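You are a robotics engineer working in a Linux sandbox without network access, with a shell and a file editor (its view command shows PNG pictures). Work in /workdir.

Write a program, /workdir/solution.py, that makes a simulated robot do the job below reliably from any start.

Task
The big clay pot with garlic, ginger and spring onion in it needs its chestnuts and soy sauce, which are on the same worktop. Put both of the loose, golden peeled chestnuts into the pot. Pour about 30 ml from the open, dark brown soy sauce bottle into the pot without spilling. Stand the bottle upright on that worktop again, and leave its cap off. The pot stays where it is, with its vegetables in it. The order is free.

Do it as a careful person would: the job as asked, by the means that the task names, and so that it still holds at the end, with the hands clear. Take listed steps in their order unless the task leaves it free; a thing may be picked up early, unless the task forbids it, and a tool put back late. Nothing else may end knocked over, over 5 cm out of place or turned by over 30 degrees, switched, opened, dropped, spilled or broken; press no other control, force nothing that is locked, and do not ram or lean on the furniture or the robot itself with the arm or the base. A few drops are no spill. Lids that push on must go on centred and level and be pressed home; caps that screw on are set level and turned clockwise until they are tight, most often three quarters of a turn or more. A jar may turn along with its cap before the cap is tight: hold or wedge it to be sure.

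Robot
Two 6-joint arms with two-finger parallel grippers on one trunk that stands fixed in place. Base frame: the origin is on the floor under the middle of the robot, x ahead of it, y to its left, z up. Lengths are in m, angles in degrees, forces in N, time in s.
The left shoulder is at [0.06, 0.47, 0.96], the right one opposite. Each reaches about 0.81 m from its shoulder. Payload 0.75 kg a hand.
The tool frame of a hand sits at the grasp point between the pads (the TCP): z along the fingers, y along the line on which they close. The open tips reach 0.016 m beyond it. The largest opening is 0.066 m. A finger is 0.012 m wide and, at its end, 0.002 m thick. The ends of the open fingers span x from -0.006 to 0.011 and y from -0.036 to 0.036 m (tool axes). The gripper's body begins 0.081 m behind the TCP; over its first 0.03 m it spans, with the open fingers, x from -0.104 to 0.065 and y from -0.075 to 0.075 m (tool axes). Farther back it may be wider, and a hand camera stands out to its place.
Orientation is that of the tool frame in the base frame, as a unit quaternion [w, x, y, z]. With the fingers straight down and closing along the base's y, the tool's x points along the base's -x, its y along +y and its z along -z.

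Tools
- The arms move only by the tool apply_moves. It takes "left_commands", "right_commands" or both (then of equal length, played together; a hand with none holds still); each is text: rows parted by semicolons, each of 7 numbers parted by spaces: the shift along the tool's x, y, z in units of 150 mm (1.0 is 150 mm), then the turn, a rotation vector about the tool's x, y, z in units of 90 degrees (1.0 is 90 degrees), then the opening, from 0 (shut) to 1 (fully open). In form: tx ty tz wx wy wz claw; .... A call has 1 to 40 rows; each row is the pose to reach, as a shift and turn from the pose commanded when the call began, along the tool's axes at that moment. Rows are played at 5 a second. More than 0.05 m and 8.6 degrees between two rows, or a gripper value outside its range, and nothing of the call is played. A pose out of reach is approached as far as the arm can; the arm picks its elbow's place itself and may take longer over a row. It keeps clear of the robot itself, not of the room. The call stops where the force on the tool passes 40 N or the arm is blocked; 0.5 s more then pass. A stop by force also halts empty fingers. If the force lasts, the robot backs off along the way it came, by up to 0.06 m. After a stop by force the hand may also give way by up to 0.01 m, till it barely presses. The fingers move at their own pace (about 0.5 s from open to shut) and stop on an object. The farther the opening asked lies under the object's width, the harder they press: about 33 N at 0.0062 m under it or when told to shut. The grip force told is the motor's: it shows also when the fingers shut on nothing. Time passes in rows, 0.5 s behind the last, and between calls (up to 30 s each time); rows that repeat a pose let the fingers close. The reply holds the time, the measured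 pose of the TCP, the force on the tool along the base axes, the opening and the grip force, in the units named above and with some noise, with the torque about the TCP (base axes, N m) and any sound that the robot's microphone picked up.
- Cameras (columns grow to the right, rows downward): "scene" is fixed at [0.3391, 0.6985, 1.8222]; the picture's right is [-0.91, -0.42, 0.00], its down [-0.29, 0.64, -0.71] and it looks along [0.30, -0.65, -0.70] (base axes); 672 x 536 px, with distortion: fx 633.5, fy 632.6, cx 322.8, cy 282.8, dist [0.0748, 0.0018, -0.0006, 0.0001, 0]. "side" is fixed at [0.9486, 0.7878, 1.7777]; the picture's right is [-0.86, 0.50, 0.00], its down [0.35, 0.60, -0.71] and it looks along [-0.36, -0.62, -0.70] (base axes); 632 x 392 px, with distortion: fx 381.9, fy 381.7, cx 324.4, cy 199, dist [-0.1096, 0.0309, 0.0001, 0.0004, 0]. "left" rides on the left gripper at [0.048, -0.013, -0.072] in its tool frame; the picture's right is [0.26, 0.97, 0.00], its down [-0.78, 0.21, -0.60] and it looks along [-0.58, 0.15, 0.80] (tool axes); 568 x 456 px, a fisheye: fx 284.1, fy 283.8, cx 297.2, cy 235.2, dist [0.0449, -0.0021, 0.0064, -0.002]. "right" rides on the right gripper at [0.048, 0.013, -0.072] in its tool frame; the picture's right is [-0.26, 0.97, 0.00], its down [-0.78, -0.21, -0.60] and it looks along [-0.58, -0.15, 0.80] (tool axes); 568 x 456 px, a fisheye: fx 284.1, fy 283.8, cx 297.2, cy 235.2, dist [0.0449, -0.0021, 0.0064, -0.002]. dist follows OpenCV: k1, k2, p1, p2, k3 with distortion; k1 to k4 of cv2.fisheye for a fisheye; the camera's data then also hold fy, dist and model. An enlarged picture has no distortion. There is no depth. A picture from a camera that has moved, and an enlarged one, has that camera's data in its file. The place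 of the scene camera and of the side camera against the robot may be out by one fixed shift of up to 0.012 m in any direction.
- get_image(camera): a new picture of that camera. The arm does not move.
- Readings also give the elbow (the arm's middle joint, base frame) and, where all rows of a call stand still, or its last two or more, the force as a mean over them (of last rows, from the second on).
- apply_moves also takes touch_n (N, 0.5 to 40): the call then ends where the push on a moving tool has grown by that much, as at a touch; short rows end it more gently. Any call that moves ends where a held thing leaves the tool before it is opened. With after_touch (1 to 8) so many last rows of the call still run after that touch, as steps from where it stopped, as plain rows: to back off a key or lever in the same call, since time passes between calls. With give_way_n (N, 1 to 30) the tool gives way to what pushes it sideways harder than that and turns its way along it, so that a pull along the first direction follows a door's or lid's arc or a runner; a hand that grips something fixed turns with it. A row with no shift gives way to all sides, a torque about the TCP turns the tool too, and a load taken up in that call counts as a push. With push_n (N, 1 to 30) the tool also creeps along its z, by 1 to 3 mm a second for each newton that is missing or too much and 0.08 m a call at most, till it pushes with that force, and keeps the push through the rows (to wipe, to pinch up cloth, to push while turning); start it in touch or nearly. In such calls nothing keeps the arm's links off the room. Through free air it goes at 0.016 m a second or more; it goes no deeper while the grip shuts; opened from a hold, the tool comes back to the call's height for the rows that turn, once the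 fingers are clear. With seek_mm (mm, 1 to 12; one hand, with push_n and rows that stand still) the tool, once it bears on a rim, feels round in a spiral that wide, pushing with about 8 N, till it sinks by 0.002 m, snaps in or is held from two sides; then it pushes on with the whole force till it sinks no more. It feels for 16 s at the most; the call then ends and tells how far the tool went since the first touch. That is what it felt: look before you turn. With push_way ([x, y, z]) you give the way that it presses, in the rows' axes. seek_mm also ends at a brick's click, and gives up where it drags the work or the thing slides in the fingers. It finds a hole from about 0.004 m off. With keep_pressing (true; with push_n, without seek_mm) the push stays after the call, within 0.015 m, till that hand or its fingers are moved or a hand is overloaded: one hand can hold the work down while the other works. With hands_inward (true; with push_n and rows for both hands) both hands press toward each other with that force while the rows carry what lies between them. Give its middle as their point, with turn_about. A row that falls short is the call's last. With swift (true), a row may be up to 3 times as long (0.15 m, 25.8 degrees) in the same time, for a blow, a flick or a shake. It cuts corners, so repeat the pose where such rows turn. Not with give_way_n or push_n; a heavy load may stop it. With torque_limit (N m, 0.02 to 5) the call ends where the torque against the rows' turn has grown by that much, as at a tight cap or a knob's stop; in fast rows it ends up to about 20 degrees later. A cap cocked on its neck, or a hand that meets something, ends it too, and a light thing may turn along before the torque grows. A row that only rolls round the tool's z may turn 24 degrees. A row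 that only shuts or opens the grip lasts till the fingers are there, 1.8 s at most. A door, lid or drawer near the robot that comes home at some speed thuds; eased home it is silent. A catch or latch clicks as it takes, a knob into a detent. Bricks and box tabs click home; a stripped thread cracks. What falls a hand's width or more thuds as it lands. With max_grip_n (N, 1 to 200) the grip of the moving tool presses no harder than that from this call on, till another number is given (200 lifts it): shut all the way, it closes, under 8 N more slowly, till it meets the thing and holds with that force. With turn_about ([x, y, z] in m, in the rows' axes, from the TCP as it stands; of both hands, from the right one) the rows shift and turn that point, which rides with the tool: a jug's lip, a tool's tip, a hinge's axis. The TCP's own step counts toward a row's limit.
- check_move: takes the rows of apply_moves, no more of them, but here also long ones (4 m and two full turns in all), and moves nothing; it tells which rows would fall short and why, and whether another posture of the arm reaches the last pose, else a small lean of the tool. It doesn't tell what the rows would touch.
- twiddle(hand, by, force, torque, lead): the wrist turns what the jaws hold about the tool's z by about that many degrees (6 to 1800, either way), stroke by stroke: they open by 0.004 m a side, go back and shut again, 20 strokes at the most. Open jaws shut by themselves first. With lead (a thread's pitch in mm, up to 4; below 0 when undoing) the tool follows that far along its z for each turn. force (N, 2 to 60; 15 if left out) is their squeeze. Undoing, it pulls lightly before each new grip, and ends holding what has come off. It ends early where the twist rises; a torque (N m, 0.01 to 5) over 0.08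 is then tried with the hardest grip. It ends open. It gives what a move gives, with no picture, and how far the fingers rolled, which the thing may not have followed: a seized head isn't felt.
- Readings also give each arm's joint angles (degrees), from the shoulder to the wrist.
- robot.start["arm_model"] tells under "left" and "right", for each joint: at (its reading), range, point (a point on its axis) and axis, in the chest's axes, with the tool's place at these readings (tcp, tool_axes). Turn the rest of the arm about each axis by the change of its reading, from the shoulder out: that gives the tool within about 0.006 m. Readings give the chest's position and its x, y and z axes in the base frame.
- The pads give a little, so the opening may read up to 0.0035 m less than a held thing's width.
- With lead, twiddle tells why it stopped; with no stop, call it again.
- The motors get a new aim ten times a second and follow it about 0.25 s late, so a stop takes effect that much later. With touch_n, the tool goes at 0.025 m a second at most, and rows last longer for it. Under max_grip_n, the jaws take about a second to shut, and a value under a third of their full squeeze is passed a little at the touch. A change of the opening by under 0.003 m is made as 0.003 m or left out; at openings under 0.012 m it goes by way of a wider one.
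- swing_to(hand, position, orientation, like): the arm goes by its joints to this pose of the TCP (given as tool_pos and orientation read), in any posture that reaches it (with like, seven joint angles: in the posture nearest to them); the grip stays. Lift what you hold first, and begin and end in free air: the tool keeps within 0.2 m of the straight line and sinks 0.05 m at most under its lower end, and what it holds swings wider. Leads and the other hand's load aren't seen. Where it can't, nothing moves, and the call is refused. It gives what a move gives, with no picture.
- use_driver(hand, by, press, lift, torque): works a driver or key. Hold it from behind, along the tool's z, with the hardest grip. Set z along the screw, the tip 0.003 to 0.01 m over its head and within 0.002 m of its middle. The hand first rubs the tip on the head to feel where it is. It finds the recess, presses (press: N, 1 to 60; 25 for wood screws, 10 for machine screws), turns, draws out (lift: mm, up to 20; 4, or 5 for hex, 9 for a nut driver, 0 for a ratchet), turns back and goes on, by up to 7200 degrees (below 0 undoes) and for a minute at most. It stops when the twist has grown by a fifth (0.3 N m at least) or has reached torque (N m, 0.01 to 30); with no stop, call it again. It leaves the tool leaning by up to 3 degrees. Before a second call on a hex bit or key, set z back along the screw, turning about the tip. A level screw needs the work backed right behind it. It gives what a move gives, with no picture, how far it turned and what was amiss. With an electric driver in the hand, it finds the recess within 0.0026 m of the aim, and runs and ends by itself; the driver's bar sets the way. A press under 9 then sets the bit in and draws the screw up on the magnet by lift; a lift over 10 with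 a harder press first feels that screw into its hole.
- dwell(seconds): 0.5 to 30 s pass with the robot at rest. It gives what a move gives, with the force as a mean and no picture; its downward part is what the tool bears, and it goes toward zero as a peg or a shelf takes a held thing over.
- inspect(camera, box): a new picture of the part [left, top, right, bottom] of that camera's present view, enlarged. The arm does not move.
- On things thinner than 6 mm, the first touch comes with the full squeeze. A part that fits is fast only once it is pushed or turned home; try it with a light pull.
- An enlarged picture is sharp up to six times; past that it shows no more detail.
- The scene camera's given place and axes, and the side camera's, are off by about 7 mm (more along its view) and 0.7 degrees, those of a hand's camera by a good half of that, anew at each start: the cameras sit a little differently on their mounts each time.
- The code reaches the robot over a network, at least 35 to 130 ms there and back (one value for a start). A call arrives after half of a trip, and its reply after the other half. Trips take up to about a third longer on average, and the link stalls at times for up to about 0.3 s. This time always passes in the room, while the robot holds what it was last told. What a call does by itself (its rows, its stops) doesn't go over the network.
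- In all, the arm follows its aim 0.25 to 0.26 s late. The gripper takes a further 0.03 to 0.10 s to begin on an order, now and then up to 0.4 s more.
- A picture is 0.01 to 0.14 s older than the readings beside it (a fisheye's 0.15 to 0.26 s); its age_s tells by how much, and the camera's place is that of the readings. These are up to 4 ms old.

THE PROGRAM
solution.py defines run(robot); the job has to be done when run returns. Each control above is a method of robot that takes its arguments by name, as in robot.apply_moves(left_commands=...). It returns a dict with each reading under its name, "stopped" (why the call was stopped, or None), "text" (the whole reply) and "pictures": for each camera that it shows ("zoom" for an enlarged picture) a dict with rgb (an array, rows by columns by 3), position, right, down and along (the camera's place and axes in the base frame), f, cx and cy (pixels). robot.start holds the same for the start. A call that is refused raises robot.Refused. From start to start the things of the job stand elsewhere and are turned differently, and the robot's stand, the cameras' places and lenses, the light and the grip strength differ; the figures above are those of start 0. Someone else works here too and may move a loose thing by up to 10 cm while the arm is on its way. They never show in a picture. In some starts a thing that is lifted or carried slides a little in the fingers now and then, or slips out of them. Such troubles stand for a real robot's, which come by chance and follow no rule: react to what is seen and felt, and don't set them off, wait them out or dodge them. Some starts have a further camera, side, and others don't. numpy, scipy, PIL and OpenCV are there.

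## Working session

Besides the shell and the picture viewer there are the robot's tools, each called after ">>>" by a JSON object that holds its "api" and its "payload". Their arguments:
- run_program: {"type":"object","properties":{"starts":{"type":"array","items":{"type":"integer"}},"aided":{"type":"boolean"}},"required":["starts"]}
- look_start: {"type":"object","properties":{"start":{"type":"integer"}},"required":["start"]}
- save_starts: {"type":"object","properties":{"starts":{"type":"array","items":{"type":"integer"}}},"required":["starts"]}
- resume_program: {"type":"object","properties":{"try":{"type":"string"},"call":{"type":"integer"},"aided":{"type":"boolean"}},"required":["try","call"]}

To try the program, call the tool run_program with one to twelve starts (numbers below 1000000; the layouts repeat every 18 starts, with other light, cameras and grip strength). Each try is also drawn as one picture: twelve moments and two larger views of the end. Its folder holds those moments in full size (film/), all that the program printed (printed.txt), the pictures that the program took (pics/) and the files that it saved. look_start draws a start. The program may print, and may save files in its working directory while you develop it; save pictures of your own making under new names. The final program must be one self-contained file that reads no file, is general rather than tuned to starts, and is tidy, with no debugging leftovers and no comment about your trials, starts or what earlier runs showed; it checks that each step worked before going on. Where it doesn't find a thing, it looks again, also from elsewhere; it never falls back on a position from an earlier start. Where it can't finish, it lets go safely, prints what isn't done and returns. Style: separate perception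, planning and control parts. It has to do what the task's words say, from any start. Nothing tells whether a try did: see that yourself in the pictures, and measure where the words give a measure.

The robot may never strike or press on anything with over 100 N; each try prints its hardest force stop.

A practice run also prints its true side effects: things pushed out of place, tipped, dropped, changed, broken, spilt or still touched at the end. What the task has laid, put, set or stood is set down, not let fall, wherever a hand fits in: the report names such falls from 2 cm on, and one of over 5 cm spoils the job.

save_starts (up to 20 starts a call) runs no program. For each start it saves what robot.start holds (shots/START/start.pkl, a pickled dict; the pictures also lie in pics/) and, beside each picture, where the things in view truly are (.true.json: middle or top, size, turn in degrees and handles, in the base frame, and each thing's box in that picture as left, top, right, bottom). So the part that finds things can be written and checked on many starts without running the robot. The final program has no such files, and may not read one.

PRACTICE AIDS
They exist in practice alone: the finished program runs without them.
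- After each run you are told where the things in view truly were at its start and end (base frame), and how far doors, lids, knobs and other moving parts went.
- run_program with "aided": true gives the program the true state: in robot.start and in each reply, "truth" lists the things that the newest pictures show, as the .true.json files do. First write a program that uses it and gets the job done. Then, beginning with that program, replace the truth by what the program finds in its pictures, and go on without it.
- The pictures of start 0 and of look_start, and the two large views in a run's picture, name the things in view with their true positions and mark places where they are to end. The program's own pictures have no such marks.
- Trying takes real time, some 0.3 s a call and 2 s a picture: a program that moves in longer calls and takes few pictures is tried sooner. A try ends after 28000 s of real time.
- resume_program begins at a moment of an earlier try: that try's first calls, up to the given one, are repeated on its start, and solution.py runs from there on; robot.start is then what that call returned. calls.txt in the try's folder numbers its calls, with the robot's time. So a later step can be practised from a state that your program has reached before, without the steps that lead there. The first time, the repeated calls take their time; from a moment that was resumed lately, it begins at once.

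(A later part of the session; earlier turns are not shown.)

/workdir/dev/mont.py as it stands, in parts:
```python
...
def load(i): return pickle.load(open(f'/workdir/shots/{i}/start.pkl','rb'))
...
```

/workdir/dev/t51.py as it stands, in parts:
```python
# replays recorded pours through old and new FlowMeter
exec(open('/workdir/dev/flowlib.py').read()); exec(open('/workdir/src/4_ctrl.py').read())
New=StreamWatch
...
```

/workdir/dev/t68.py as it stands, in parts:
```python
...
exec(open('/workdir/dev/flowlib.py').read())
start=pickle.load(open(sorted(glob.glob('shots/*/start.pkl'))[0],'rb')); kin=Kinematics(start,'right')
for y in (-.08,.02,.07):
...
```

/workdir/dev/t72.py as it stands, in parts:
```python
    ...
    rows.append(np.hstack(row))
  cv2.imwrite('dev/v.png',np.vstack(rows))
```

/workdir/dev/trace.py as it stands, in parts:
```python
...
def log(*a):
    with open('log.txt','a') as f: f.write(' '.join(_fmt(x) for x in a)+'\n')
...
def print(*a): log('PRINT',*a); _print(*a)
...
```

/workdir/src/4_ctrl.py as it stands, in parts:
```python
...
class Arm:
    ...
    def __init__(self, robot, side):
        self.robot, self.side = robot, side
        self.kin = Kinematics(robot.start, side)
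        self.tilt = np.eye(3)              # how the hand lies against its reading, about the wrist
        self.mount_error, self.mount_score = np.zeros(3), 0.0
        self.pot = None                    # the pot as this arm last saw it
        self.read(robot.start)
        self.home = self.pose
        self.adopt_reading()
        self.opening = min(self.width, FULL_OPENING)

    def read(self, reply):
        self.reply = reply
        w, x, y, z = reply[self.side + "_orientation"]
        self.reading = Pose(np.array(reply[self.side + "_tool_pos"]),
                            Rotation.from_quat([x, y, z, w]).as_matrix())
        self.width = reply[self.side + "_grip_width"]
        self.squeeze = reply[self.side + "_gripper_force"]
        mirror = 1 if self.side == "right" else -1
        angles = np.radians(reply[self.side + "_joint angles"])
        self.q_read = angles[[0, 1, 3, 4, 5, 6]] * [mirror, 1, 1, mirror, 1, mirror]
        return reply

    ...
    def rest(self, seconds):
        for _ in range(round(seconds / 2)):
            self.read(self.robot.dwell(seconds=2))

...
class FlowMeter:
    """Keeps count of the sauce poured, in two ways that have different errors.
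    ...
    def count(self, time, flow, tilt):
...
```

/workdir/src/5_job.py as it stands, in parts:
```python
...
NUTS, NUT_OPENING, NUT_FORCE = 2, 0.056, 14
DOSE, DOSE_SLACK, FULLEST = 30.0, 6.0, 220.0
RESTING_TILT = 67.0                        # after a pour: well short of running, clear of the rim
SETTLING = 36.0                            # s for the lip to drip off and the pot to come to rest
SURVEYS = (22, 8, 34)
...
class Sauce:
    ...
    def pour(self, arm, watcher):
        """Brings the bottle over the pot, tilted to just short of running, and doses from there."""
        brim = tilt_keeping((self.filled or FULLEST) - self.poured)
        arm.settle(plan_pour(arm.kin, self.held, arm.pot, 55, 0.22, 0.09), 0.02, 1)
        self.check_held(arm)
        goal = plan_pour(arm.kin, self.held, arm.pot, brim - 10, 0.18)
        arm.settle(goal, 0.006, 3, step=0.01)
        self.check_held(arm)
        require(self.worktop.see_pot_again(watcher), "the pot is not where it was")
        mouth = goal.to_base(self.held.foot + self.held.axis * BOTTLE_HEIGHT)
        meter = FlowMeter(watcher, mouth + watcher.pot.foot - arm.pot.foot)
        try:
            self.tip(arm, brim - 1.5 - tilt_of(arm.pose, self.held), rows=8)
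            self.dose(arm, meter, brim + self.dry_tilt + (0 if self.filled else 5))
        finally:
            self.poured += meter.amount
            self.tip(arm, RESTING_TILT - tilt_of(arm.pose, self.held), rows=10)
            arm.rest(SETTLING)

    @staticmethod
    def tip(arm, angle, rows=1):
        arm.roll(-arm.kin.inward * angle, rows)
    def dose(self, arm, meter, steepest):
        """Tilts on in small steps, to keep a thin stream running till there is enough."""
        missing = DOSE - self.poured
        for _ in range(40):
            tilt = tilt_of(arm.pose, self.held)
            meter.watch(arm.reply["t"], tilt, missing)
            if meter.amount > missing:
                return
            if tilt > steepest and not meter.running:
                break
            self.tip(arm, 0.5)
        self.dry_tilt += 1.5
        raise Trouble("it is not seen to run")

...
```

```bash
cd /workdir && python3 - <<'E'
import glob,cv2,numpy as np,pickle
s=pickle.load(open(sorted(glob.glob('shots/*/start.pkl'))[0],'rb')); print([k for k in s], repr(s.get('text'))[:200])
ims=[]
for r in ('039_start5016','039_start5021','032_start4040','032_start4043','032_start4044','032_start4046','029_start2055','029_start2024'):
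    fs=sorted(glob.glob('runs/%s/film/*.png'%r)); a,b=cv2.imread(fs[0]),cv2.imread(fs[-1])
    h,w=b.shape[:2]; b=b[int(.25*h):int(.95*h),int(.1*w):int(.85*w)]
    b=cv2.resize(b,(500,380),interpolation=cv2.INTER_CUBIC); b=np.clip(255*(b/np.percentile(b,99))**.7,0,255).astype('u1'); cv2.putText(b,r,(4,16),0,.55,(0,255,0),1); ims.append(b)
cv2.imwrite('dev/v.png',np.vstack([np.hstack(ims[:4]),np.hstack(ims[4:])]))
E
```

```text
['stopped', 'text', 't', 'left_tool_pos', 'left_orientation', 'left_contact_force', 'left_wrist_torque', 'left_grip_width', 'left_gripper_force', 'left_joint angles', 'left_elbow', 'right_tool_pos', 'right_orientation', 'right_contact_force', 'right_wrist_torque', 'right_grip_width', 'right_gripper_force', 'right_joint angles', 'right_elbow', 'chest position', 'chest axes', 'pictures', 'arm_model'] 't: 0.0\nleft_tool_pos: [0.3003, 0.4702, 1.158]\nleft_orientation: [-0.003, 0.001, 1.0, 0.0]\nleft_contact_force: [-0.2, -0.1, -0.2]\nleft_wrist_torque: [0.03, -0.04, -0.04]\nleft_grip_width: 0.0659\n
```

View /workdir/dev/v.png

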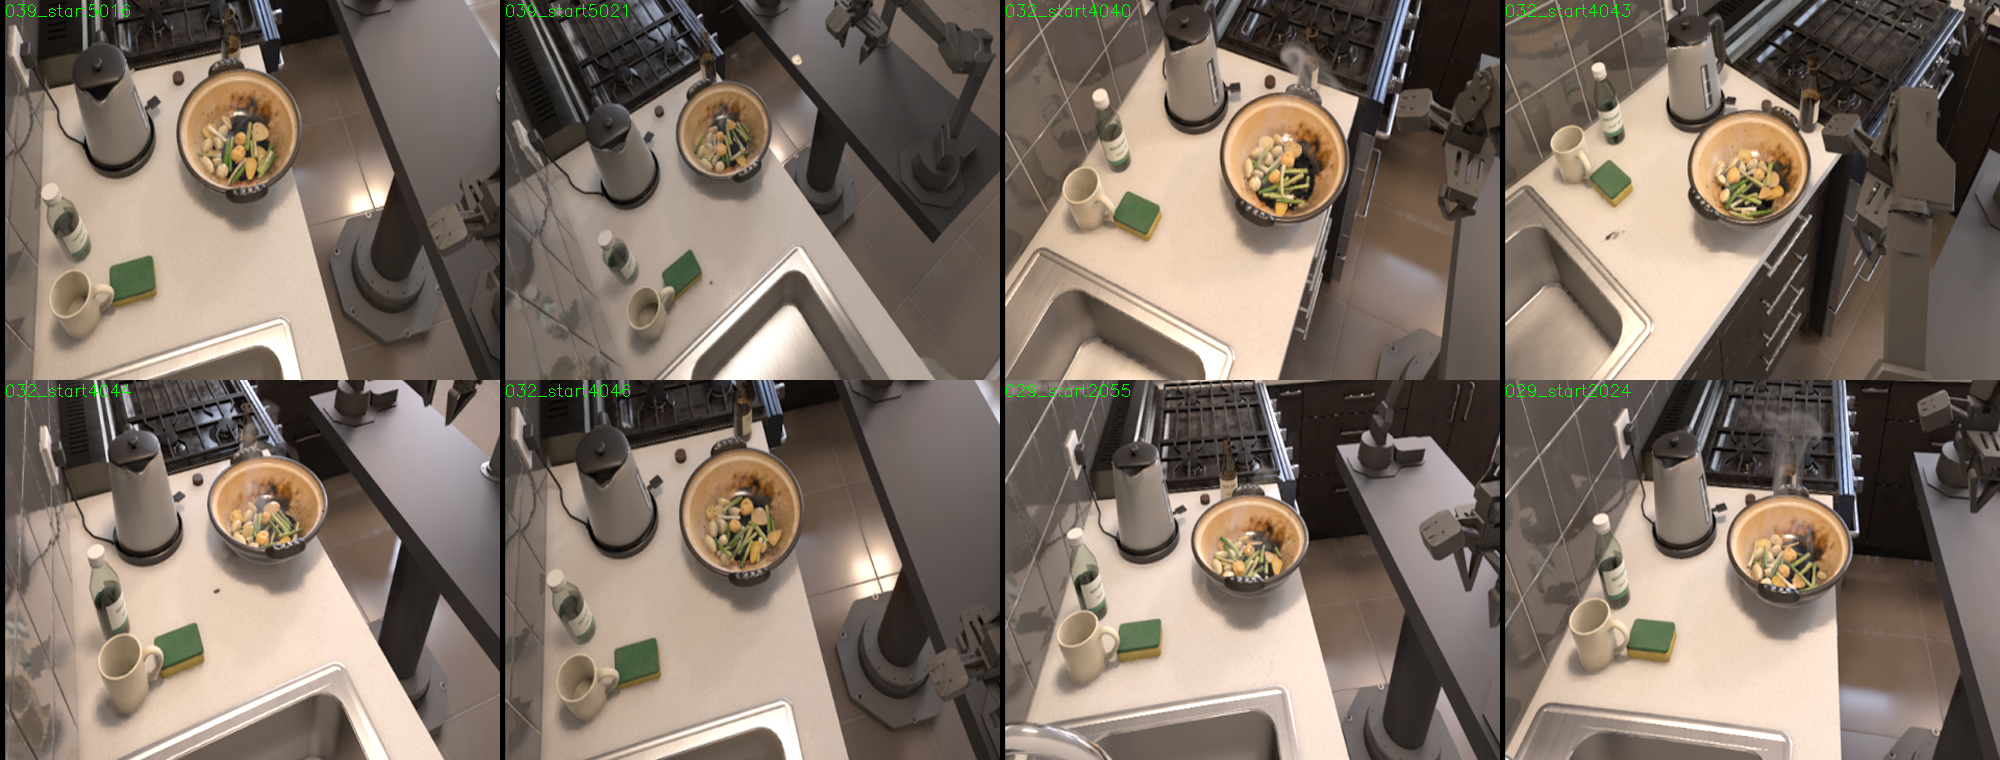

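```bash
cd /workdir && python3 - <<'E'
import numpy as np,itertools
R=np.load('dev/t74.npy'); names='run g seen model amt prev dT flow Ttot dur n'.split()
fix={49.5:34,26.3:None,33.7:27,27.6:30}
for r in R:
    k=round(r[1],1)
    if k==49.5: r[1]=34
    if k==33.7: r[1]=27
    if k==27.6 and r[0]==39: r[1]=30
    if k==26.3: r[1]=25 if r[0]==32 else 29
g=R[:,1]; print(len(g),g.mean(),g.std())
F={n:R[:,i] for i,n in enumerate(names) if i>1}; F['hi']=(F['prev']>=27)*1.; F['hidT']=F['hi']*F['dT']; F['ln']=np.log(F['n'])
res=[]
for k in (1,2,3):
  for c in itertools.combinations(F,k):
    A=np.c_[np.ones(len(g)),np.array([F[n] for n in c]).T]; w=np.linalg.lstsq(A,g,rcond=None)[0]; H=np.diag(A@np.linalg.pinv(A)); res.append((np.std((g-A@w)/(1-H)),c,np.round(w,2)))
for r in sorted(res,key=lambda r:r[0])[:8]: print(r)
print(g[F['hi']==1].mean(),g[F['hi']==1].std(),g[F['hi']==0].mean(),g[F['hi']==0].std())
E
```

```text
46 29.481077022684577 2.5778223654346157
(np.float64(2.3584991299821154), ('seen', 'model', 'hidT'), array([6.66, 0.26, 0.52, 2.25]))
(np.float64(2.35865705989203), ('model', 'hidT'), array([19.64,  0.32,  3.01]))
(np.float64(2.3589160494040406), ('seen', 'model'), array([-1.69,  0.38,  0.71]))
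(np.float64(2.3799528928564984), ('seen', 'model', 'dur'), array([-2.61,  0.44,  0.77, -0.22]))
(np.float64(2.384470524765388), ('amt', 'hidT'), array([9.26, 0.64, 3.55]))
(np.float64(2.396190446271874), ('seen', 'model', 'flow'), array([-0.11,  0.36,  0.69, -0.06]))
(np.float64(2.3988536054991463), ('seen', 'model', 'hi'), array([2.55, 0.31, 0.62, 0.57]))
(np.float64(2.4002445603779696), ('model', 'amt', 'hidT'), array([12.36,  0.28,  0.28,  2.91]))
30.567427101088942 2.273377430587971 28.645423116219693 2.484981445253022
```

```bash
cd /workdir && cp -r src dev/src_039 && python3 - <<'E'
import re
p='src/5_job.py'; s=open(p).read()
s=s.replace('''DOSE, DOSE_SLACK, FULLEST = 30.0, 6.0, 220.0
''','''DOSE, DOSE_SLACK, FULLEST = 30.0, 6.0, 220.0
LEAST_STEP = 3.0                           # ml that one more step of tilt sets running
''')
s=s.replace('''            if meter.amount > missing:
                return
''','''            if meter.amount > missing - LEAST_STEP:
                return
''')
s=s.replace('''        meter = FlowMeter(watcher, mouth + watcher.pot.foot - arm.pot.foot)
        try:
''','''        meter = FlowMeter(watcher, mouth + watcher.pot.foot - arm.pot.foot)
        thuds = arm.thuds
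        try:
''')
s=s.replace('''            arm.rest(SETTLING)
''','''            arm.rest(SETTLING)
            if arm.thuds > thuds:
                print("a thud during the pour: a piece of vegetable may have left the pot")
''')
open(p,'w').write(s)
p='src/4_ctrl.py'; s=open(p).read()
s=s.replace('''        self.pot = None                    # the pot as this arm last saw it
''','''        self.pot = None                    # the pot as this arm last saw it
        self.thuds = 0                     # how many its replies have told of
''')
s=s.replace('''        self.reply = reply
        w, x''','''        self.reply = reply
        self.thuds += reply["text"].count("thud")
        w, x''')
open(p,'w').write(s)
E
diff -r dev/src_039 src; ./mk.sh && grep -c "development tracing" solution.py; awk 'length>100' solution.py | wc -l
```

```text
diff -r dev/src_039/4_ctrl.py src/4_ctrl.py
15a16
>         self.thuds = 0                     # how many its replies have told of
22a24
>         self.thuds += reply["text"].count("thud")
diff -r dev/src_039/5_job.py src/5_job.py
6a7
> LEAST_STEP = 3.0                           # ml that one more step of tilt sets running
414a416
>         thuds = arm.thuds
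421a424,425
>             if arm.thuds > thuds:
>                 print("a thud during the pour: a piece of vegetable may have left the pot")
433c437
<             if meter.amount > missing:
---
>             if meter.amount > missing - LEAST_STEP:
0
0
```

>>> {"api": "run_program", "payload": {"starts": [6000,6001,6002,6003,6004,6005,6006,6007,6008,6009,6010,6011]}}

```text
start 6000: the program ran to its end; ended at 240 s after 357 calls; force stops 0; side effects: none; picture: runs/040_start6000/film.png
truly, at the start (base frame, m): peeled chestnut middle [0.542, 0.3, 0.921], turned -16.0 degrees; clay pot middle [0.62, 0.02, 0.965], turned 180.0 degrees; peeled chestnut middle [0.651, 0.276, 0.921], turned 65.0 degrees; soy sauce bottle middle [0.522, -0.208, 1.004], turned -3.0 degrees; sink unit worktop top [0.808, 0.033, 0.91], turned -90.0 degrees; rear left burner knob middle [0.413, -0.521, 0.866], turned to 0.0 degrees (shut 0.0, open 270.0); front left burner knob middle [0.413, -0.404, 0.866], turned to 0.0 degrees (shut 0.0, open 270.0); oven dial middle [0.413, -0.658, 0.866], turned to 0.0 degrees (shut 0.0, open 270.0); medium burner cap middle [0.598, -0.428, 0.918], turned -180.0 degrees; garlic clove middle [0.576, 0.076, 0.926], turned 111.0 degrees; ginger slice middle [0.57, 0.051, 0.924], turned 180.0 degrees; ginger slice middle [0.607, 0.109, 0.935], turned 169.0 degrees; spring onion piece middle [0.557, 0.017, 0.926], turned -113.0 degrees; spring onion piece middle [0.568, 0.028, 0.927], turned -107.0 degrees; spring onion piece middle [0.607, 0.09, 0.931], turned 5.0 degrees; spring onion piece middle [0.585, 0.037, 0.928], turned 61.0 degrees
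truly, at the end (base frame, m): peeled chestnut middle [0.662, 0.039, 0.94], turned -15.0 degrees; clay pot middle [0.62, 0.02, 0.965], turned 180.0 degrees; peeled chestnut middle [0.618, -0.008, 0.932], turned 61.0 degrees; soy sauce bottle middle [0.522, -0.206, 1.004], turned -3.0 degrees; sink unit worktop top [0.808, 0.033, 0.91], turned -90.0 degrees; rear left burner knob middle [0.413, -0.521, 0.866], turned to 0.0 degrees (shut 0.0, open 270.0); front left burner knob middle [0.413, -0.404, 0.866], turned to 0.0 degrees (shut 0.0, open 270.0); oven dial middle [0.413, -0.658, 0.866], turned to 0.0 degrees (shut 0.0, open 270.0); medium burner cap middle [0.598, -0.428, 0.918], turned -180.0 degrees; spring onion piece middle [0.569, 0.104, 0.949], turned 113.0 degrees; garlic clove middle [0.557, 0.062, 0.929], turned -179.0 degrees; ginger slice middle [0.562, 0.032, 0.93], turned -54.0 degrees; spring onion piece middle [0.59, 0.078, 0.929], turned 11.0 degrees; spring onion piece middle [0.589, 0.05, 0.93], turned -42.0 degrees; ginger slice middle [0.604, 0.094, 0.927], turned 143.0 degrees; spring onion piece middle [0.597, 0.048, 0.936], turned -4.0 degrees
truly, parts that move: rear left burner knob turns from 0 (shut) to 270 (open) degrees: 0 at the start, 0 to 0 on the way, 0 at the end; front left burner knob turns from 0 (shut) to 270 (open) degrees: 0 at the start, 0 to 0 on the way, 0 at the end; oven dial turns from 0 (shut) to 270 (open) degrees: 0 at the start, 0 to 0 on the way, 0 at the end; kettle switch turns from 0 (shut) to 14 (open) degrees: 0 at the start, 0 to 0 on the way, 0 at the end
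about 29 ml of sauce poured
Done.

start 6001: the program ran to its end; ended at 246 s after 336 calls; force stops 0; side effects: none; picture: runs/040_start6001/film.png
truly, at the start (base frame, m): peeled chestnut middle [0.6, 0.302, 0.921], turned 155.0 degrees; clay pot middle [0.62, 0.02, 0.965], turned 180.0 degrees; peeled chestnut middle [0.52, 0.289, 0.921], turned 154.0 degrees; soy sauce bottle middle [0.537, -0.219, 1.004], turned -74.0 degrees; sink unit worktop top [0.808, 0.033, 0.91], turned -90.0 degrees; rear left burner knob middle [0.413, -0.521, 0.866], turned to 0.0 degrees (shut 0.0, open 270.0); front left burner knob middle [0.413, -0.404, 0.866], turned to 0.0 degrees (shut 0.0, open 270.0); oven dial middle [0.413, -0.658, 0.866], turned to 0.0 degrees (shut 0.0, open 270.0); medium burner cap middle [0.598, -0.428, 0.918], turned -180.0 degrees
truly, at the end (base frame, m): peeled chestnut middle [0.623, -0.007, 0.932], turned 140.0 degrees; clay pot middle [0.62, 0.02, 0.965], turned 180.0 degrees; peeled chestnut middle [0.649, 0.045, 0.933], turned 123.0 degrees; soy sauce bottle middle [0.54, -0.218, 1.004], turned -72.0 degrees; sink unit worktop top [0.808, 0.033, 0.91], turned -90.0 degrees; rear left burner knob middle [0.413, -0.521, 0.866], turned to 0.0 degrees (shut 0.0, open 270.0); front left burner knob middle [0.413, -0.404, 0.866], turned to 0.0 degrees (shut 0.0, open 270.0); oven dial middle [0.413, -0.658, 0.866], turned to 0.0 degrees (shut 0.0, open 270.0); medium burner cap middle [0.598, -0.428, 0.918], turned -180.0 degrees; rear right burner knob middle [0.413, -0.795, 0.866], turned to 0.0 degrees (shut 0.0, open 270.0)
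truly, parts that move: rear left burner knob turns from 0 (shut) to 270 (open) degrees: 0 at the start, 0 to 0 on the way, 0 at the end; front left burner knob turns from 0 (shut) to 270 (open) degrees: 0 at the start, 0 to 0 on the way, 0 at the end; oven dial turns from 0 (shut) to 270 (open) degrees: 0 at the start, 0 to 0 on the way, 0 at the end; rear right burner knob turns from 0 (shut) to 270 (open) degrees: 0 at the start, 0 to 0 on the way, 0 at the end
about 28 ml of sauce poured
Done.

start 6002: the program ran to its end; ended at 240 s after 261 calls; force stops 0; side effects: none; picture: runs/040_start6002/film.png
truly, at the start (base frame, m): peeled chestnut middle [0.619, 0.352, 0.921], turned 167.0 degrees; clay pot middle [0.62, 0.07, 0.965], turned 180.0 degrees; peeled chestnut middle [0.556, 0.388, 0.921], turned -39.0 degrees; soy sauce bottle middle [0.638, -0.184, 1.004], turned -40.0 degrees; sink unit worktop top [0.808, 0.083, 0.91], turned -90.0 degrees; rear left burner knob middle [0.413, -0.471, 0.866], turned to 0.0 degrees (shut 0.0, open 270.0); front left burner knob middle [0.413, -0.354, 0.866], turned to 0.0 degrees (shut 0.0, open 270.0); oven dial middle [0.413, -0.608, 0.866], turned to 0.0 degrees (shut 0.0, open 270.0); medium burner cap middle [0.598, -0.378, 0.918], turned -180.0 degrees; rear right burner knob middle [0.413, -0.745, 0.866], turned to 0.0 degrees (shut 0.0, open 270.0)
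truly, at the end (base frame, m): peeled chestnut middle [0.621, 0.038, 0.932], turned 158.0 degrees; clay pot middle [0.62, 0.07, 0.965], turned 180.0 degrees; peeled chestnut middle [0.64, 0.077, 0.934], turned -25.0 degrees; soy sauce bottle middle [0.64, -0.182, 1.004], turned -43.0 degrees; sink unit worktop top [0.808, 0.083, 0.91], turned -90.0 degrees; rear left burner knob middle [0.413, -0.471, 0.866], turned to 0.0 degrees (shut 0.0, open 270.0); front left burner knob middle [0.413, -0.354, 0.866], turned to 0.0 degrees (shut 0.0, open 270.0); oven dial middle [0.413, -0.608, 0.866], turned to 0.0 degrees (shut 0.0, open 270.0); medium burner cap middle [0.598, -0.378, 0.918], turned -180.0 degrees; rear right burner knob middle [0.413, -0.745, 0.866], turned to 0.0 degrees (shut 0.0, open 270.0)
truly, parts that move: rear left burner knob turns from 0 (shut) to 270 (open) degrees: 0 at the start, 0 to 0 on the way, 0 at the end; front left burner knob turns from 0 (shut) to 270 (open) degrees: 0 at the start, 0 to 0 on the way, 0 at the end; oven dial turns from 0 (shut) to 270 (open) degrees: 0 at the start, 0 to 0 on the way, 0 at the end; rear right burner knob turns from 0 (shut) to 270 (open) degrees: 0 at the start, 0 to 0 on the way, 0 at the end; kettle switch turns from 0 (shut) to 14 (open) degrees: 0 at the start, 0 to 0 on the way, 0 at the end
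about 26 ml of sauce poured
Done.

start 6003: the program ran to its end; ended at 249 s after 332 calls; force stops 0; side effects: none; picture: runs/040_start6003/film.png
truly, at the start (base frame, m): peeled chestnut middle [0.563, 0.282, 0.921], turned 140.0 degrees; clay pot middle [0.62, 0.02, 0.965], turned 180.0 degrees; peeled chestnut middle [0.636, 0.303, 0.921], turned -25.0 degrees; soy sauce bottle middle [0.627, -0.248, 1.004], turned 7.0 degrees; sink unit worktop top [0.808, 0.033, 0.91], turned -90.0 degrees; rear left burner knob middle [0.413, -0.521, 0.866], turned to 0.0 degrees (shut 0.0, open 270.0); front left burner knob middle [0.413, -0.404, 0.866], turned to 0.0 degrees (shut 0.0, open 270.0); oven dial middle [0.413, -0.658, 0.866], turned to 0.0 degrees (shut 0.0, open 270.0); medium burner cap middle [0.598, -0.428, 0.918], turned -180.0 degrees; garlic clove middle [0.576, 0.076, 0.926], turned 111.0 degrees; ginger slice middle [0.57, 0.051, 0.924], turned 180.0 degrees; spring onion piece middle [0.557, 0.017, 0.926], turned -113.0 degrees; ginger slice middle [0.607, 0.109, 0.935], turned 169.0 degrees; spring onion piece middle [0.568, 0.028, 0.927], turned -107.0 degrees; spring onion piece middle [0.607, 0.09, 0.931], turned 5.0 degrees; spring onion piece middle [0.585, 0.037, 0.928], turned 61.0 degrees
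truly, at the end (base frame, m): peeled chestnut middle [0.66, 0.042, 0.94], turned 130.0 degrees; clay pot middle [0.62, 0.02, 0.965], turned 180.0 degrees; peeled chestnut middle [0.61, -0.011, 0.932], turned -48.0 degrees; soy sauce bottle middle [0.629, -0.246, 1.004], turned 9.0 degrees; sink unit worktop top [0.808, 0.033, 0.91], turned -90.0 degrees; rear left burner knob middle [0.413, -0.521, 0.866], turned to 0.0 degrees (shut 0.0, open 270.0); front left burner knob middle [0.413, -0.404, 0.866], turned to 0.0 degrees (shut 0.0, open 270.0); oven dial middle [0.413, -0.658, 0.866], turned to 0.0 degrees (shut 0.0, open 270.0); medium burner cap middle [0.598, -0.428, 0.918], turned -180.0 degrees; garlic clove middle [0.576, 0.07, 0.926], turned -21.0 degrees; spring onion piece middle [0.557, 0.014, 0.929], turned -107.0 degrees; spring onion piece middle [0.595, 0.09, 0.93], turned 11.0 degrees; spring onion piece middle [0.573, 0.032, 0.926], turned 121.0 degrees; spring onion piece middle [0.586, 0.059, 0.928], turned 168.0 degrees; spring onion piece middle [0.565, 0.009, 0.924], turned 86.0 degrees; ginger slice middle [0.587, 0.049, 0.923], turned -160.0 degrees
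truly, parts that move: rear left burner knob turns from 0 (shut) to 270 (open) degrees: 0 at the start, 0 to 0 on the way, 0 at the end; front left burner knob turns from 0 (shut) to 270 (open) degrees: 0 at the start, 0 to 0 on the way, 0 at the end; oven dial turns from 0 (shut) to 270 (open) degrees: 0 at the start, 0 to 0 on the way, 0 at the end; kettle switch turns from 0 (shut) to 14 (open) degrees: 0 at the start, 0 to 0 on the way, 0 at the end
about 27 ml of sauce poured
Done.

start 6004: the program ran to its end; ended at 243 s after 386 calls; force stops 0; side effects: none; picture: runs/040_start6004/film.png
truly, at the start (base frame, m): peeled chestnut middle [0.601, 0.301, 0.921], turned -139.0 degrees; clay pot middle [0.62, 0.02, 0.965], turned 180.0 degrees; peeled chestnut middle [0.532, 0.288, 0.921], turned -31.0 degrees; soy sauce bottle middle [0.665, -0.223, 1.004], turned -154.0 degrees; sink unit worktop top [0.808, 0.033, 0.91], turned -90.0 degrees; rear left burner knob middle [0.413, -0.521, 0.866], turned to 0.0 degrees (shut 0.0, open 270.0); front left burner knob middle [0.413, -0.404, 0.866], turned to 0.0 degrees (shut 0.0, open 270.0); oven dial middle [0.413, -0.658, 0.866], turned to 0.0 degrees (shut 0.0, open 270.0); medium burner cap middle [0.598, -0.428, 0.918], turned -180.0 degrees
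truly, at the end (base frame, m): peeled chestnut middle [0.622, -0.017, 0.932], turned -164.0 degrees; clay pot middle [0.62, 0.02, 0.965], turned -180.0 degrees; peeled chestnut middle [0.673, 0.044, 0.933], turned -8.0 degrees; soy sauce bottle middle [0.672, -0.22, 1.004], turned -140.0 degrees; sink unit worktop top [0.808, 0.033, 0.91], turned -90.0 degrees; rear left burner knob middle [0.413, -0.521, 0.866], turned to 0.0 degrees (shut 0.0, open 270.0); front left burner knob middle [0.413, -0.404, 0.866], turned to 0.0 degrees (shut 0.0, open 270.0); oven dial middle [0.413, -0.658, 0.866], turned to 0.0 degrees (shut 0.0, open 270.0); medium burner cap middle [0.598, -0.428, 0.918], turned -180.0 degrees; rear right burner knob middle [0.413, -0.795, 0.866], turned to 0.0 degrees (shut 0.0, open 270.0)
truly, parts that move: rear left burner knob turns from 0 (shut) to 270 (open) degrees: 0 at the start, 0 to 0 on the way, 0 at the end; front left burner knob turns from 0 (shut) to 270 (open) degrees: 0 at the start, 0 to 0 on the way, 0 at the end; oven dial turns from 0 (shut) to 270 (open) degrees: 0 at the start, 0 to 0 on the way, 0 at the end; kettle switch turns from 0 (shut) to 14 (open) degrees: 0 at the start, 0 to 0 on the way, 0 at the end; rear right burner knob turns from 0 (shut) to 270 (open) degrees: 0 at the start, 0 to 0 on the way, 0 at the end
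about 29 ml of sauce poured
Done.

start 6005: the program ran to its end; ended at 241 s after 262 calls; force stops 0; side effects: none; picture: runs/040_start6005/film.png
truly, at the start (base frame, m): peeled chestnut middle [0.537, 0.271, 0.921], turned -154.0 degrees; clay pot middle [0.62, 0.02, 0.965], turned 180.0 degrees; peeled chestnut middle [0.647, 0.272, 0.921], turned -11.0 degrees; soy sauce bottle middle [0.608, -0.247, 1.004], turned -15.0 degrees; sink unit worktop top [0.808, 0.033, 0.91], turned -90.0 degrees; rear left burner knob middle [0.413, -0.521, 0.866], turned to 0.0 degrees (shut 0.0, open 270.0); front left burner knob middle [0.413, -0.404, 0.866], turned to 0.0 degrees (shut 0.0, open 270.0); oven dial middle [0.413, -0.658, 0.866], turned to 0.0 degrees (shut 0.0, open 270.0); medium burner cap middle [0.598, -0.428, 0.918], turned -180.0 degrees; garlic clove middle [0.576, 0.076, 0.926], turned 111.0 degrees; ginger slice middle [0.57, 0.051, 0.924], turned 180.0 degrees; ginger slice middle [0.607, 0.109, 0.935], turned 169.0 degrees; spring onion piece middle [0.557, 0.017, 0.926], turned -113.0 degrees; spring onion piece middle [0.568, 0.028, 0.927], turned -107.0 degrees; spring onion piece middle [0.607, 0.09, 0.931], turned 5.0 degrees; spring onion piece middle [0.585, 0.037, 0.928], turned 61.0 degrees
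truly, at the end (base frame, m): peeled chestnut middle [0.626, 0.049, 0.933], turned 122.0 degrees; clay pot middle [0.62, 0.02, 0.965], turned 180.0 degrees; peeled chestnut middle [0.609, -0.026, 0.932], turned 40.0 degrees; soy sauce bottle middle [0.611, -0.246, 1.004], turned -18.0 degrees; sink unit worktop top [0.808, 0.033, 0.91], turned -90.0 degrees; front left burner knob middle [0.413, -0.404, 0.866], turned to 0.0 degrees (shut 0.0, open 270.0); rear left burner knob middle [0.413, -0.521, 0.866], turned to 0.0 degrees (shut 0.0, open 270.0); oven dial middle [0.413, -0.658, 0.866], turned to 0.0 degrees (shut 0.0, open 270.0); medium burner cap middle [0.598, -0.428, 0.918], turned -180.0 degrees; spring onion piece middle [0.538, 0.02, 0.931], turned -97.0 degrees; ginger slice middle [0.555, 0.026, 0.928], turned 47.0 degrees; spring onion piece middle [0.593, 0.089, 0.93], turned 38.0 degrees; garlic clove middle [0.57, 0.04, 0.924], turned 103.0 degrees; spring onion piece middle [0.589, 0.061, 0.927], turned 12.0 degrees; ginger slice middle [0.608, 0.099, 0.929], turned 153.0 degrees; spring onion piece middle [0.591, 0.04, 0.93], turned -57.0 degrees
truly, parts that move: rear left burner knob turns from 0 (shut) to 270 (open) degrees: 0 at the start, 0 to 0 on the way, 0 at the end; front left burner knob turns from 0 (shut) to 270 (open) degrees: 0 at the start, 0 to 0 on the way, 0 at the end; oven dial turns from 0 (shut) to 270 (open) degrees: 0 at the start, 0 to 0 on the way, 0 at the end; rear right burner knob turns from 0 (shut) to 270 (open) degrees: 0 at the start, 0 to 0 on the way, 0 at the end; kettle switch turns from 0 (shut) to 14 (open) degrees: 0 at the start, 0 to 0 on the way, 0 at the end
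about 30 ml of sauce poured
Done.

start 6006: the program ran to its end; ended at 244 s after 341 calls; force stops 0; side effects: spring onion was pushed out of place; picture: runs/040_start6006/film.png
truly, at the start (base frame, m): peeled chestnut middle [0.571, 0.247, 0.921], turned 80.0 degrees; clay pot middle [0.62, 0.02, 0.965], turned 180.0 degrees; peeled chestnut middle [0.653, 0.323, 0.921], turned 151.0 degrees; soy sauce bottle middle [0.592, -0.208, 1.004], turned -93.0 degrees; sink unit worktop top [0.808, 0.033, 0.91], turned -90.0 degrees; rear left burner knob middle [0.413, -0.521, 0.866], turned to 0.0 degrees (shut 0.0, open 270.0); front left burner knob middle [0.413, -0.404, 0.866], turned to 0.0 degrees (shut 0.0, open 270.0); oven dial middle [0.413, -0.658, 0.866], turned to 0.0 degrees (shut 0.0, open 270.0); medium burner cap middle [0.598, -0.428, 0.918], turned -180.0 degrees
truly, at the end (base frame, m): peeled chestnut middle [0.656, 0.024, 0.94], turned 107.0 degrees; clay pot middle [0.62, 0.02, 0.965], turned -180.0 degrees; peeled chestnut middle [0.619, -0.014, 0.932], turned 124.0 degrees; soy sauce bottle middle [0.597, -0.207, 1.004], turned -91.0 degrees; sink unit worktop top [0.808, 0.033, 0.91], turned -90.0 degrees; rear left burner knob middle [0.413, -0.521, 0.866], turned to 0.0 degrees (shut 0.0, open 270.0); front left burner knob middle [0.413, -0.404, 0.866], turned to 0.0 degrees (shut 0.0, open 270.0); oven dial middle [0.413, -0.658, 0.866], turned to 0.0 degrees (shut 0.0, open 270.0); medium burner cap middle [0.598, -0.428, 0.918], turned -180.0 degrees
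truly, parts that move: rear left burner knob turns from 0 (shut) to 270 (open) degrees: 0 at the start, 0 to 0 on the way, 0 at the end; front left burner knob turns from 0 (shut) to 270 (open) degrees: 0 at the start, 0 to 0 on the way, 0 at the end; oven dial turns from 0 (shut) to 270 (open) degrees: 0 at the start, 0 to 0 on the way, 0 at the end; kettle switch turns from 0 (shut) to 14 (open) degrees: 0 at the start, 0 to 0 on the way, 0 at the end
a thud during the pour: a piece of vegetable may have left the pot
about 29 ml of sauce poured
Done.

start 6007: the program ran to its end; ended at 306 s after 508 calls; force stops 0; side effects: none; picture: runs/040_start6007/film.png
truly, at the start (base frame, m): peeled chestnut middle [0.57, 0.232, 0.921], turned 59.0 degrees; clay pot middle [0.626, -0.09, 0.965], turned -5.0 degrees; peeled chestnut middle [0.638, 0.151, 0.921], turned 14.0 degrees; soy sauce bottle middle [0.633, -0.329, 1.004], turned 83.0 degrees; sink unit worktop top [0.808, -0.067, 0.91], turned -90.0 degrees; garlic clove middle [0.539, -0.103, 0.934], turned -74.0 degrees; garlic clove middle [0.545, -0.061, 0.936], turned -149.0 degrees; garlic clove middle [0.563, -0.112, 0.929], turned 1.0 degrees; spring onion piece middle [0.557, -0.088, 0.93], turned 154.0 degrees; garlic clove middle [0.565, -0.139, 0.931], turned 165.0 degrees; ginger slice middle [0.561, -0.081, 0.924], turned -6.0 degrees; ginger slice middle [0.56, -0.03, 0.933], turned -21.0 degrees; garlic clove middle [0.578, -0.064, 0.93], turned -76.0 degrees; spring onion piece middle [0.591, -0.095, 0.927], turned -116.0 degrees; spring onion piece middle [0.601, -0.097, 0.931], turned -112.0 degrees
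truly, at the end (base frame, m): peeled chestnut middle [0.66, -0.101, 0.935], turned -140.0 degrees; clay pot middle [0.626, -0.09, 0.965], turned -5.0 degrees; peeled chestnut middle [0.632, -0.059, 0.931], turned -127.0 degrees; soy sauce bottle middle [0.637, -0.328, 1.004], turned 83.0 degrees; sink unit worktop top [0.808, -0.067, 0.91], turned -90.0 degrees; garlic clove middle [0.539, -0.104, 0.933], turned -71.0 degrees; garlic clove middle [0.546, -0.061, 0.936], turned -152.0 degrees; ginger slice middle [0.558, -0.088, 0.928], turned -9.0 degrees; garlic clove middle [0.564, -0.111, 0.929], turned -1.0 degrees; spring onion piece middle [0.559, -0.086, 0.934], turned 154.0 degrees; garlic clove middle [0.564, -0.136, 0.931], turned 170.0 degrees; ginger slice middle [0.559, -0.031, 0.933], turned -20.0 degrees; spring onion piece middle [0.587, -0.085, 0.94], turned 173.0 degrees; garlic clove middle [0.579, -0.065, 0.93], turned -76.0 degrees; spring onion piece middle [0.588, -0.088, 0.933], turned 78.0 degrees; spring onion piece middle [0.591, -0.095, 0.927], turned -115.0 degrees
truly, parts that move: kettle switch turns from 0 (shut) to 14 (open) degrees: 0 at the start, 0 to 0 on the way, 0 at the end; front left burner knob turns from 0 (shut) to 270 (open) degrees: 0 at the start, 0 to 0 on the way, 0 at the end
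about 29 ml of sauce poured
Done.

start 6008: the program ran to its end; ended at 282 s after 416 calls; force stops 0; side effects: none; picture: runs/040_start6008/film.png
truly, at the start (base frame, m): peeled chestnut middle [0.541, 0.25, 0.921], turned 5.0 degrees; clay pot middle [0.62, -0.03, 0.965], turned 180.0 degrees; peeled chestnut middle [0.616, 0.249, 0.921], turned 55.0 degrees; soy sauce bottle middle [0.562, -0.298, 1.004], turned -81.0 degrees; sink unit worktop top [0.808, -0.017, 0.91], turned -90.0 degrees; front left burner knob middle [0.413, -0.454, 0.866], turned to 0.0 degrees (shut 0.0, open 270.0); rear left burner knob middle [0.413, -0.571, 0.866], turned to 0.0 degrees (shut 0.0, open 270.0); medium burner cap middle [0.598, -0.478, 0.918], turned -180.0 degrees; oven dial middle [0.413, -0.708, 0.866], turned to 0.0 degrees (shut 0.0, open 270.0)
truly, at the end (base frame, m): peeled chestnut middle [0.651, -0.039, 0.939], turned -67.0 degrees; clay pot middle [0.62, -0.03, 0.965], turned 180.0 degrees; peeled chestnut middle [0.647, 0.018, 0.933], turned 157.0 degrees; soy sauce bottle middle [0.565, -0.298, 1.004], turned -82.0 degrees; sink unit worktop top [0.808, -0.017, 0.91], turned -90.0 degrees; front left burner knob middle [0.413, -0.454, 0.866], turned to 0.0 degrees (shut 0.0, open 270.0); rear left burner knob middle [0.413, -0.571, 0.866], turned to 0.0 degrees (shut 0.0, open 270.0); medium burner cap middle [0.598, -0.478, 0.918], turned -180.0 degrees; oven dial middle [0.413, -0.708, 0.866], turned to 0.0 degrees (shut 0.0, open 270.0); left burner grate middle [0.703, -0.466, 0.926], turned 180.0 degrees
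truly, parts that move: front left burner knob turns from 0 (shut) to 270 (open) degrees: 0 at the start, 0 to 0 on the way, 0 at the end; rear left burner knob turns from 0 (shut) to 270 (open) degrees: 0 at the start, 0 to 0 on the way, 0 at the end; oven dial turns from 0 (shut) to 270 (open) degrees: 0 at the start, 0 to 0 on the way, 0 at the end
about 25 ml of sauce poured
Done.

start 6009: the program ran to its end; ended at 298 s after 369 calls; force stops 0; side effects: none; picture: runs/040_start6009/film.png
truly, at the start (base frame, m): peeled chestnut middle [0.615, 0.276, 0.921], turned 9.0 degrees; clay pot middle [0.62, -0.03, 0.965], turned 180.0 degrees; peeled chestnut middle [0.515, 0.207, 0.921], turned -125.0 degrees; soy sauce bottle middle [0.527, -0.268, 1.004], turned 137.0 degrees; sink unit worktop top [0.808, -0.017, 0.91], turned -90.0 degrees; front left burner knob middle [0.413, -0.454, 0.866], turned to 0.0 degrees (shut 0.0, open 270.0); rear left burner knob middle [0.413, -0.571, 0.866], turned to 0.0 degrees (shut 0.0, open 270.0); medium burner cap middle [0.598, -0.478, 0.918], turned -180.0 degrees; oven dial middle [0.413, -0.708, 0.866], turned to 0.0 degrees (shut 0.0, open 270.0)
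truly, at the end (base frame, m): peeled chestnut middle [0.615, 0.006, 0.938], turned -64.0 degrees; clay pot middle [0.62, -0.03, 0.965], turned -180.0 degrees; peeled chestnut middle [0.645, -0.042, 0.938], turned 60.0 degrees; soy sauce bottle middle [0.531, -0.265, 1.004], turned 135.0 degrees; sink unit worktop top [0.808, -0.017, 0.91], turned -90.0 degrees; front left burner knob middle [0.413, -0.454, 0.866], turned to 0.0 degrees (shut 0.0, open 270.0); rear left burner knob middle [0.413, -0.571, 0.866], turned to 0.0 degrees (shut 0.0, open 270.0); medium burner cap middle [0.598, -0.478, 0.918], turned -180.0 degrees; oven dial middle [0.413, -0.708, 0.866], turned to 0.0 degrees (shut 0.0, open 270.0)
truly, parts that move: front left burner knob turns from 0 (shut) to 270 (open) degrees: 0 at the start, 0 to 0 on the way, 0 at the end; rear left burner knob turns from 0 (shut) to 270 (open) degrees: 0 at the start, 0 to 0 on the way, 0 at the end; oven dial turns from 0 (shut) to 270 (open) degrees: 0 at the start, 0 to 0 on the way, 0 at the end
about 30 ml of sauce poured
Done.

start 6010: the program ran to its end; ended at 387 s after 519 calls; force stops 0; side effects: none; picture: runs/040_start6010/film.png
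truly, at the start (base frame, m): peeled chestnut middle [0.588, 0.288, 0.921], turned 178.0 degrees; clay pot middle [0.62, 0.02, 0.965], turned 180.0 degrees; peeled chestnut middle [0.595, 0.238, 0.921], turned -93.0 degrees; soy sauce bottle middle [0.578, -0.208, 1.004], turned 33.0 degrees; sink unit worktop top [0.808, 0.033, 0.91], turned -90.0 degrees; rear left burner knob middle [0.413, -0.521, 0.866], turned to 0.0 degrees (shut 0.0, open 270.0); front left burner knob middle [0.413, -0.404, 0.866], turned to 0.0 degrees (shut 0.0, open 270.0); oven dial middle [0.413, -0.658, 0.866], turned to 0.0 degrees (shut 0.0, open 270.0); medium burner cap middle [0.598, -0.428, 0.918], turned -180.0 degrees
truly, at the end (base frame, m): peeled chestnut middle [0.65, 0.033, 0.939], turned -174.0 degrees; clay pot middle [0.62, 0.02, 0.965], turned -180.0 degrees; peeled chestnut middle [0.62, -0.011, 0.932], turned -47.0 degrees; soy sauce bottle middle [0.58, -0.204, 1.004], turned 32.0 degrees; sink unit worktop top [0.808, 0.033, 0.91], turned -90.0 degrees; rear left burner knob middle [0.413, -0.521, 0.866], turned to 0.0 degrees (shut 0.0, open 270.0); front left burner knob middle [0.413, -0.404, 0.866], turned to 0.0 degrees (shut 0.0, open 270.0); oven dial middle [0.413, -0.658, 0.866], turned to 0.0 degrees (shut 0.0, open 270.0); medium burner cap middle [0.598, -0.428, 0.918], turned -180.0 degrees; rear right burner knob middle [0.413, -0.795, 0.866], turned to 0.0 degrees (shut 0.0, open 270.0)
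truly, parts that move: rear left burner knob turns from 0 (shut) to 270 (open) degrees: 0 at the start, 0 to 0 on the way, 0 at the end; front left burner knob turns from 0 (shut) to 270 (open) degrees: 0 at the start, 0 to 0 on the way, 0 at the end; oven dial turns from 0 (shut) to 270 (open) degrees: 0 at the start, 0 to 0 on the way, 0 at the end; rear right burner knob turns from 0 (shut) to 270 (open) degrees: 0 at the start, 0 to 0 on the way, 0 at the end
a thud during the pour: a piece of vegetable may have left the pot
about 29 ml of sauce poured
Done.

start 6011: the program ran to its end; ended at 245 s after 371 calls; force stops 4, the hardest at 40 N; side effects: none; picture: runs/040_start6011/film.png
truly, at the start (base frame, m): peeled chestnut middle [0.533, 0.314, 0.921], turned -85.0 degrees; clay pot middle [0.62, 0.02, 0.965], turned 180.0 degrees; peeled chestnut middle [0.635, 0.311, 0.921], turned -108.0 degrees; soy sauce bottle middle [0.537, -0.216, 1.004], turned 28.0 degrees; sink unit worktop top [0.808, 0.033, 0.91], turned -90.0 degrees; rear left burner knob middle [0.413, -0.521, 0.866], turned to 0.0 degrees (shut 0.0, open 270.0); front left burner knob middle [0.413, -0.404, 0.866], turned to 0.0 degrees (shut 0.0, open 270.0); oven dial middle [0.413, -0.658, 0.866], turned to 0.0 degrees (shut 0.0, open 270.0); medium burner cap middle [0.598, -0.428, 0.918], turned -180.0 degrees
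truly, at the end (base frame, m): peeled chestnut middle [0.622, 0.028, 0.932], turned -51.0 degrees; clay pot middle [0.62, 0.02, 0.965], turned -180.0 degrees; peeled chestnut middle [0.616, -0.017, 0.932], turned -143.0 degrees; soy sauce bottle middle [0.541, -0.214, 1.004], turned 28.0 degrees; sink unit worktop top [0.808, 0.033, 0.91], turned -90.0 degrees; rear left burner knob middle [0.413, -0.521, 0.866], turned to 0.0 degrees (shut 0.0, open 270.0); front left burner knob middle [0.413, -0.404, 0.866], turned to 0.0 degrees (shut 0.0, open 270.0); oven dial middle [0.413, -0.658, 0.866], turned to 0.0 degrees (shut 0.0, open 270.0); medium burner cap middle [0.598, -0.428, 0.918], turned -180.0 degrees; rear right burner knob middle [0.413, -0.795, 0.866], turned to 0.0 degrees (shut 0.0, open 270.0)
truly, parts that move: rear left burner knob turns from 0 (shut) to 270 (open) degrees: 0 at the start, 0 to 0 on the way, 0 at the end; front left burner knob turns from 0 (shut) to 270 (open) degrees: 0 at the start, 0 to 0 on the way, 0 at the end; oven dial turns from 0 (shut) to 270 (open) degrees: 0 at the start, 0 to 0 on the way, 0 at the end; rear right burner knob turns from 0 (shut) to 270 (open) degrees: 0 at the start, 0 to 0 on the way, 0 at the end
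about 24 ml of sauce poured
Done.
```

```bash
cd /workdir && for s in runs/036* runs/038*; do echo "== $s"; cat $s/printed.txt | cut -c1-900; done; for s in runs/038*; do echo "$s $(awk '/== stand/{f=1} f' $s/log.txt | grep -o ' W[0-9]*\| T[0-9.]*' | tr -d '\n')"; done
```

```text
== runs/036_start4108
variant 0
d@81:3 d@81:1
t@82:1 t@82:2 t@83:2 t@83:2 t@83:1 t@84:1 t@84:1 t@85:1 t@85:2 t@86:2 t@86:4
b@79:7 d@79:5 d@79:5 d@79:4 d@79:3 d@79:2
r@75:4 r@72:5 r@68:3 r@64:1 r@60:1 r@57:1 r@53:2 r@49:1 r@45:1 r@42:1 r@38:1 r@33:2 r@30:1 r@26:1
jerk@26:1 d@26:1 jerk@26:2 d@26:4 d@26:3 d@26:2
== runs/036_start4113
variant 1
sauce: the bottle slid down in the fingers
Not done: the bottle is not stood back in its place
== runs/036_start4115
variant 2
d@80:3 d@80:2
t@81:2 t@81:2 t@81:3 t@82:2 t@83:2 t@83:2 t@83:1 t@84:2 t@84:4
b@78:8 fast@15:6 d@15:5 d@15:3 d@15:1
jerk@13:2 d@13:2 jerk@15:2 d@15:2
== runs/036_start4116
variant 3
sauce: the bottle slid down in the fingers
Not done: the bottle is not stood back in its place
== runs/038_start4105
variant 2
b@80/174:8 raise@56/220:6 10 5 2
== runs/038_start4108
variant 0
sauce: the bottle is not where the hand is going
sauce: the bottle slid down in the fingers
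roll@80/160:6 5 4 2 side@79/166:8 8 12 6 3 3 2 2 side@80/145:13 10 8 3 2 roll@78/146:6 9 16 19 13 13 6 3 3 6 3 3 2 2 2 2 5 2 roll@79/151:9 8 7 7 8 8 16 20 12 9 10 10 11 6 6 2 2 2 up@79/244:13 11 9 4 6 4 3 3 3 3 3 3 3 5 3 3 3 3 3 3 3 roll@76/241:12 11 6 2 roll@72/241:2 2 roll@68/240:2 2 roll@65/238:2 2
== runs/038_start4113
variant 1
roll@62/174:8 7 3 2 3 3 2 2 2 3 3 2 3 3 3 2 2 side@62/176:4 2 side@63/160:3 3 2 roll@66/159:2 2 roll@70/159:2 2 roll@74/159:3 2 roll@70/159:2 2 roll@67/160:2 2 roll@63/160:2 2
== runs/038_start4116
variant 3
b@77/173:13 raise@56/214:11 7 8 9 6 3 2 3 2
runs/038_start4105  W3 T49.53 W3 T14.34 W3 T1.85 W3 T0.26 W3 T1.54 W7 W3 W2
runs/038_start4108  W2 T3.41 W2 W1 W2 W1 W2 W2 W3 W2 W2 W2 W1 W2 W2 W2 W2 W2 W1 W1 W2 W2 W4 T3.02 W2 T3.46 W2 T15.08 W2 T54.34 W2 T72.97 W2 T73.27 W3 T80.90 W3 T81.49 W4 T82.00 W5 T82.31 W7 T82.92 W6 T83.32 W5 T83.96 W5 T84.24 W5 T84.56 W5 T85.09 W12 T85.62 W8 T86.08 W8 T86.47 W7 T79.67 W8 T79.30 W14 T79.82 W7 T77.73 W10 T79.22 W13 T79.21 W13 T75.77 W2 T72.21 W2 T68.30 W2 T65.11 W2 T50.14 W2 T14.56 W3 T1.44 W3 T0.79 W2 T1.69 W2 W1 W1
runs/038_start4113  W2 T50.65 W2 T11.36 W3 T0.12 W3 T2.67 W2 T0.77 W3 T2.14 W2 W2 W2
runs/038_start4116  W2 T49.81 W2 T14.00 W2 T0.74 W2 T1.32 W3 T0.25 W2 T1.81 W4 W3 W2
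```

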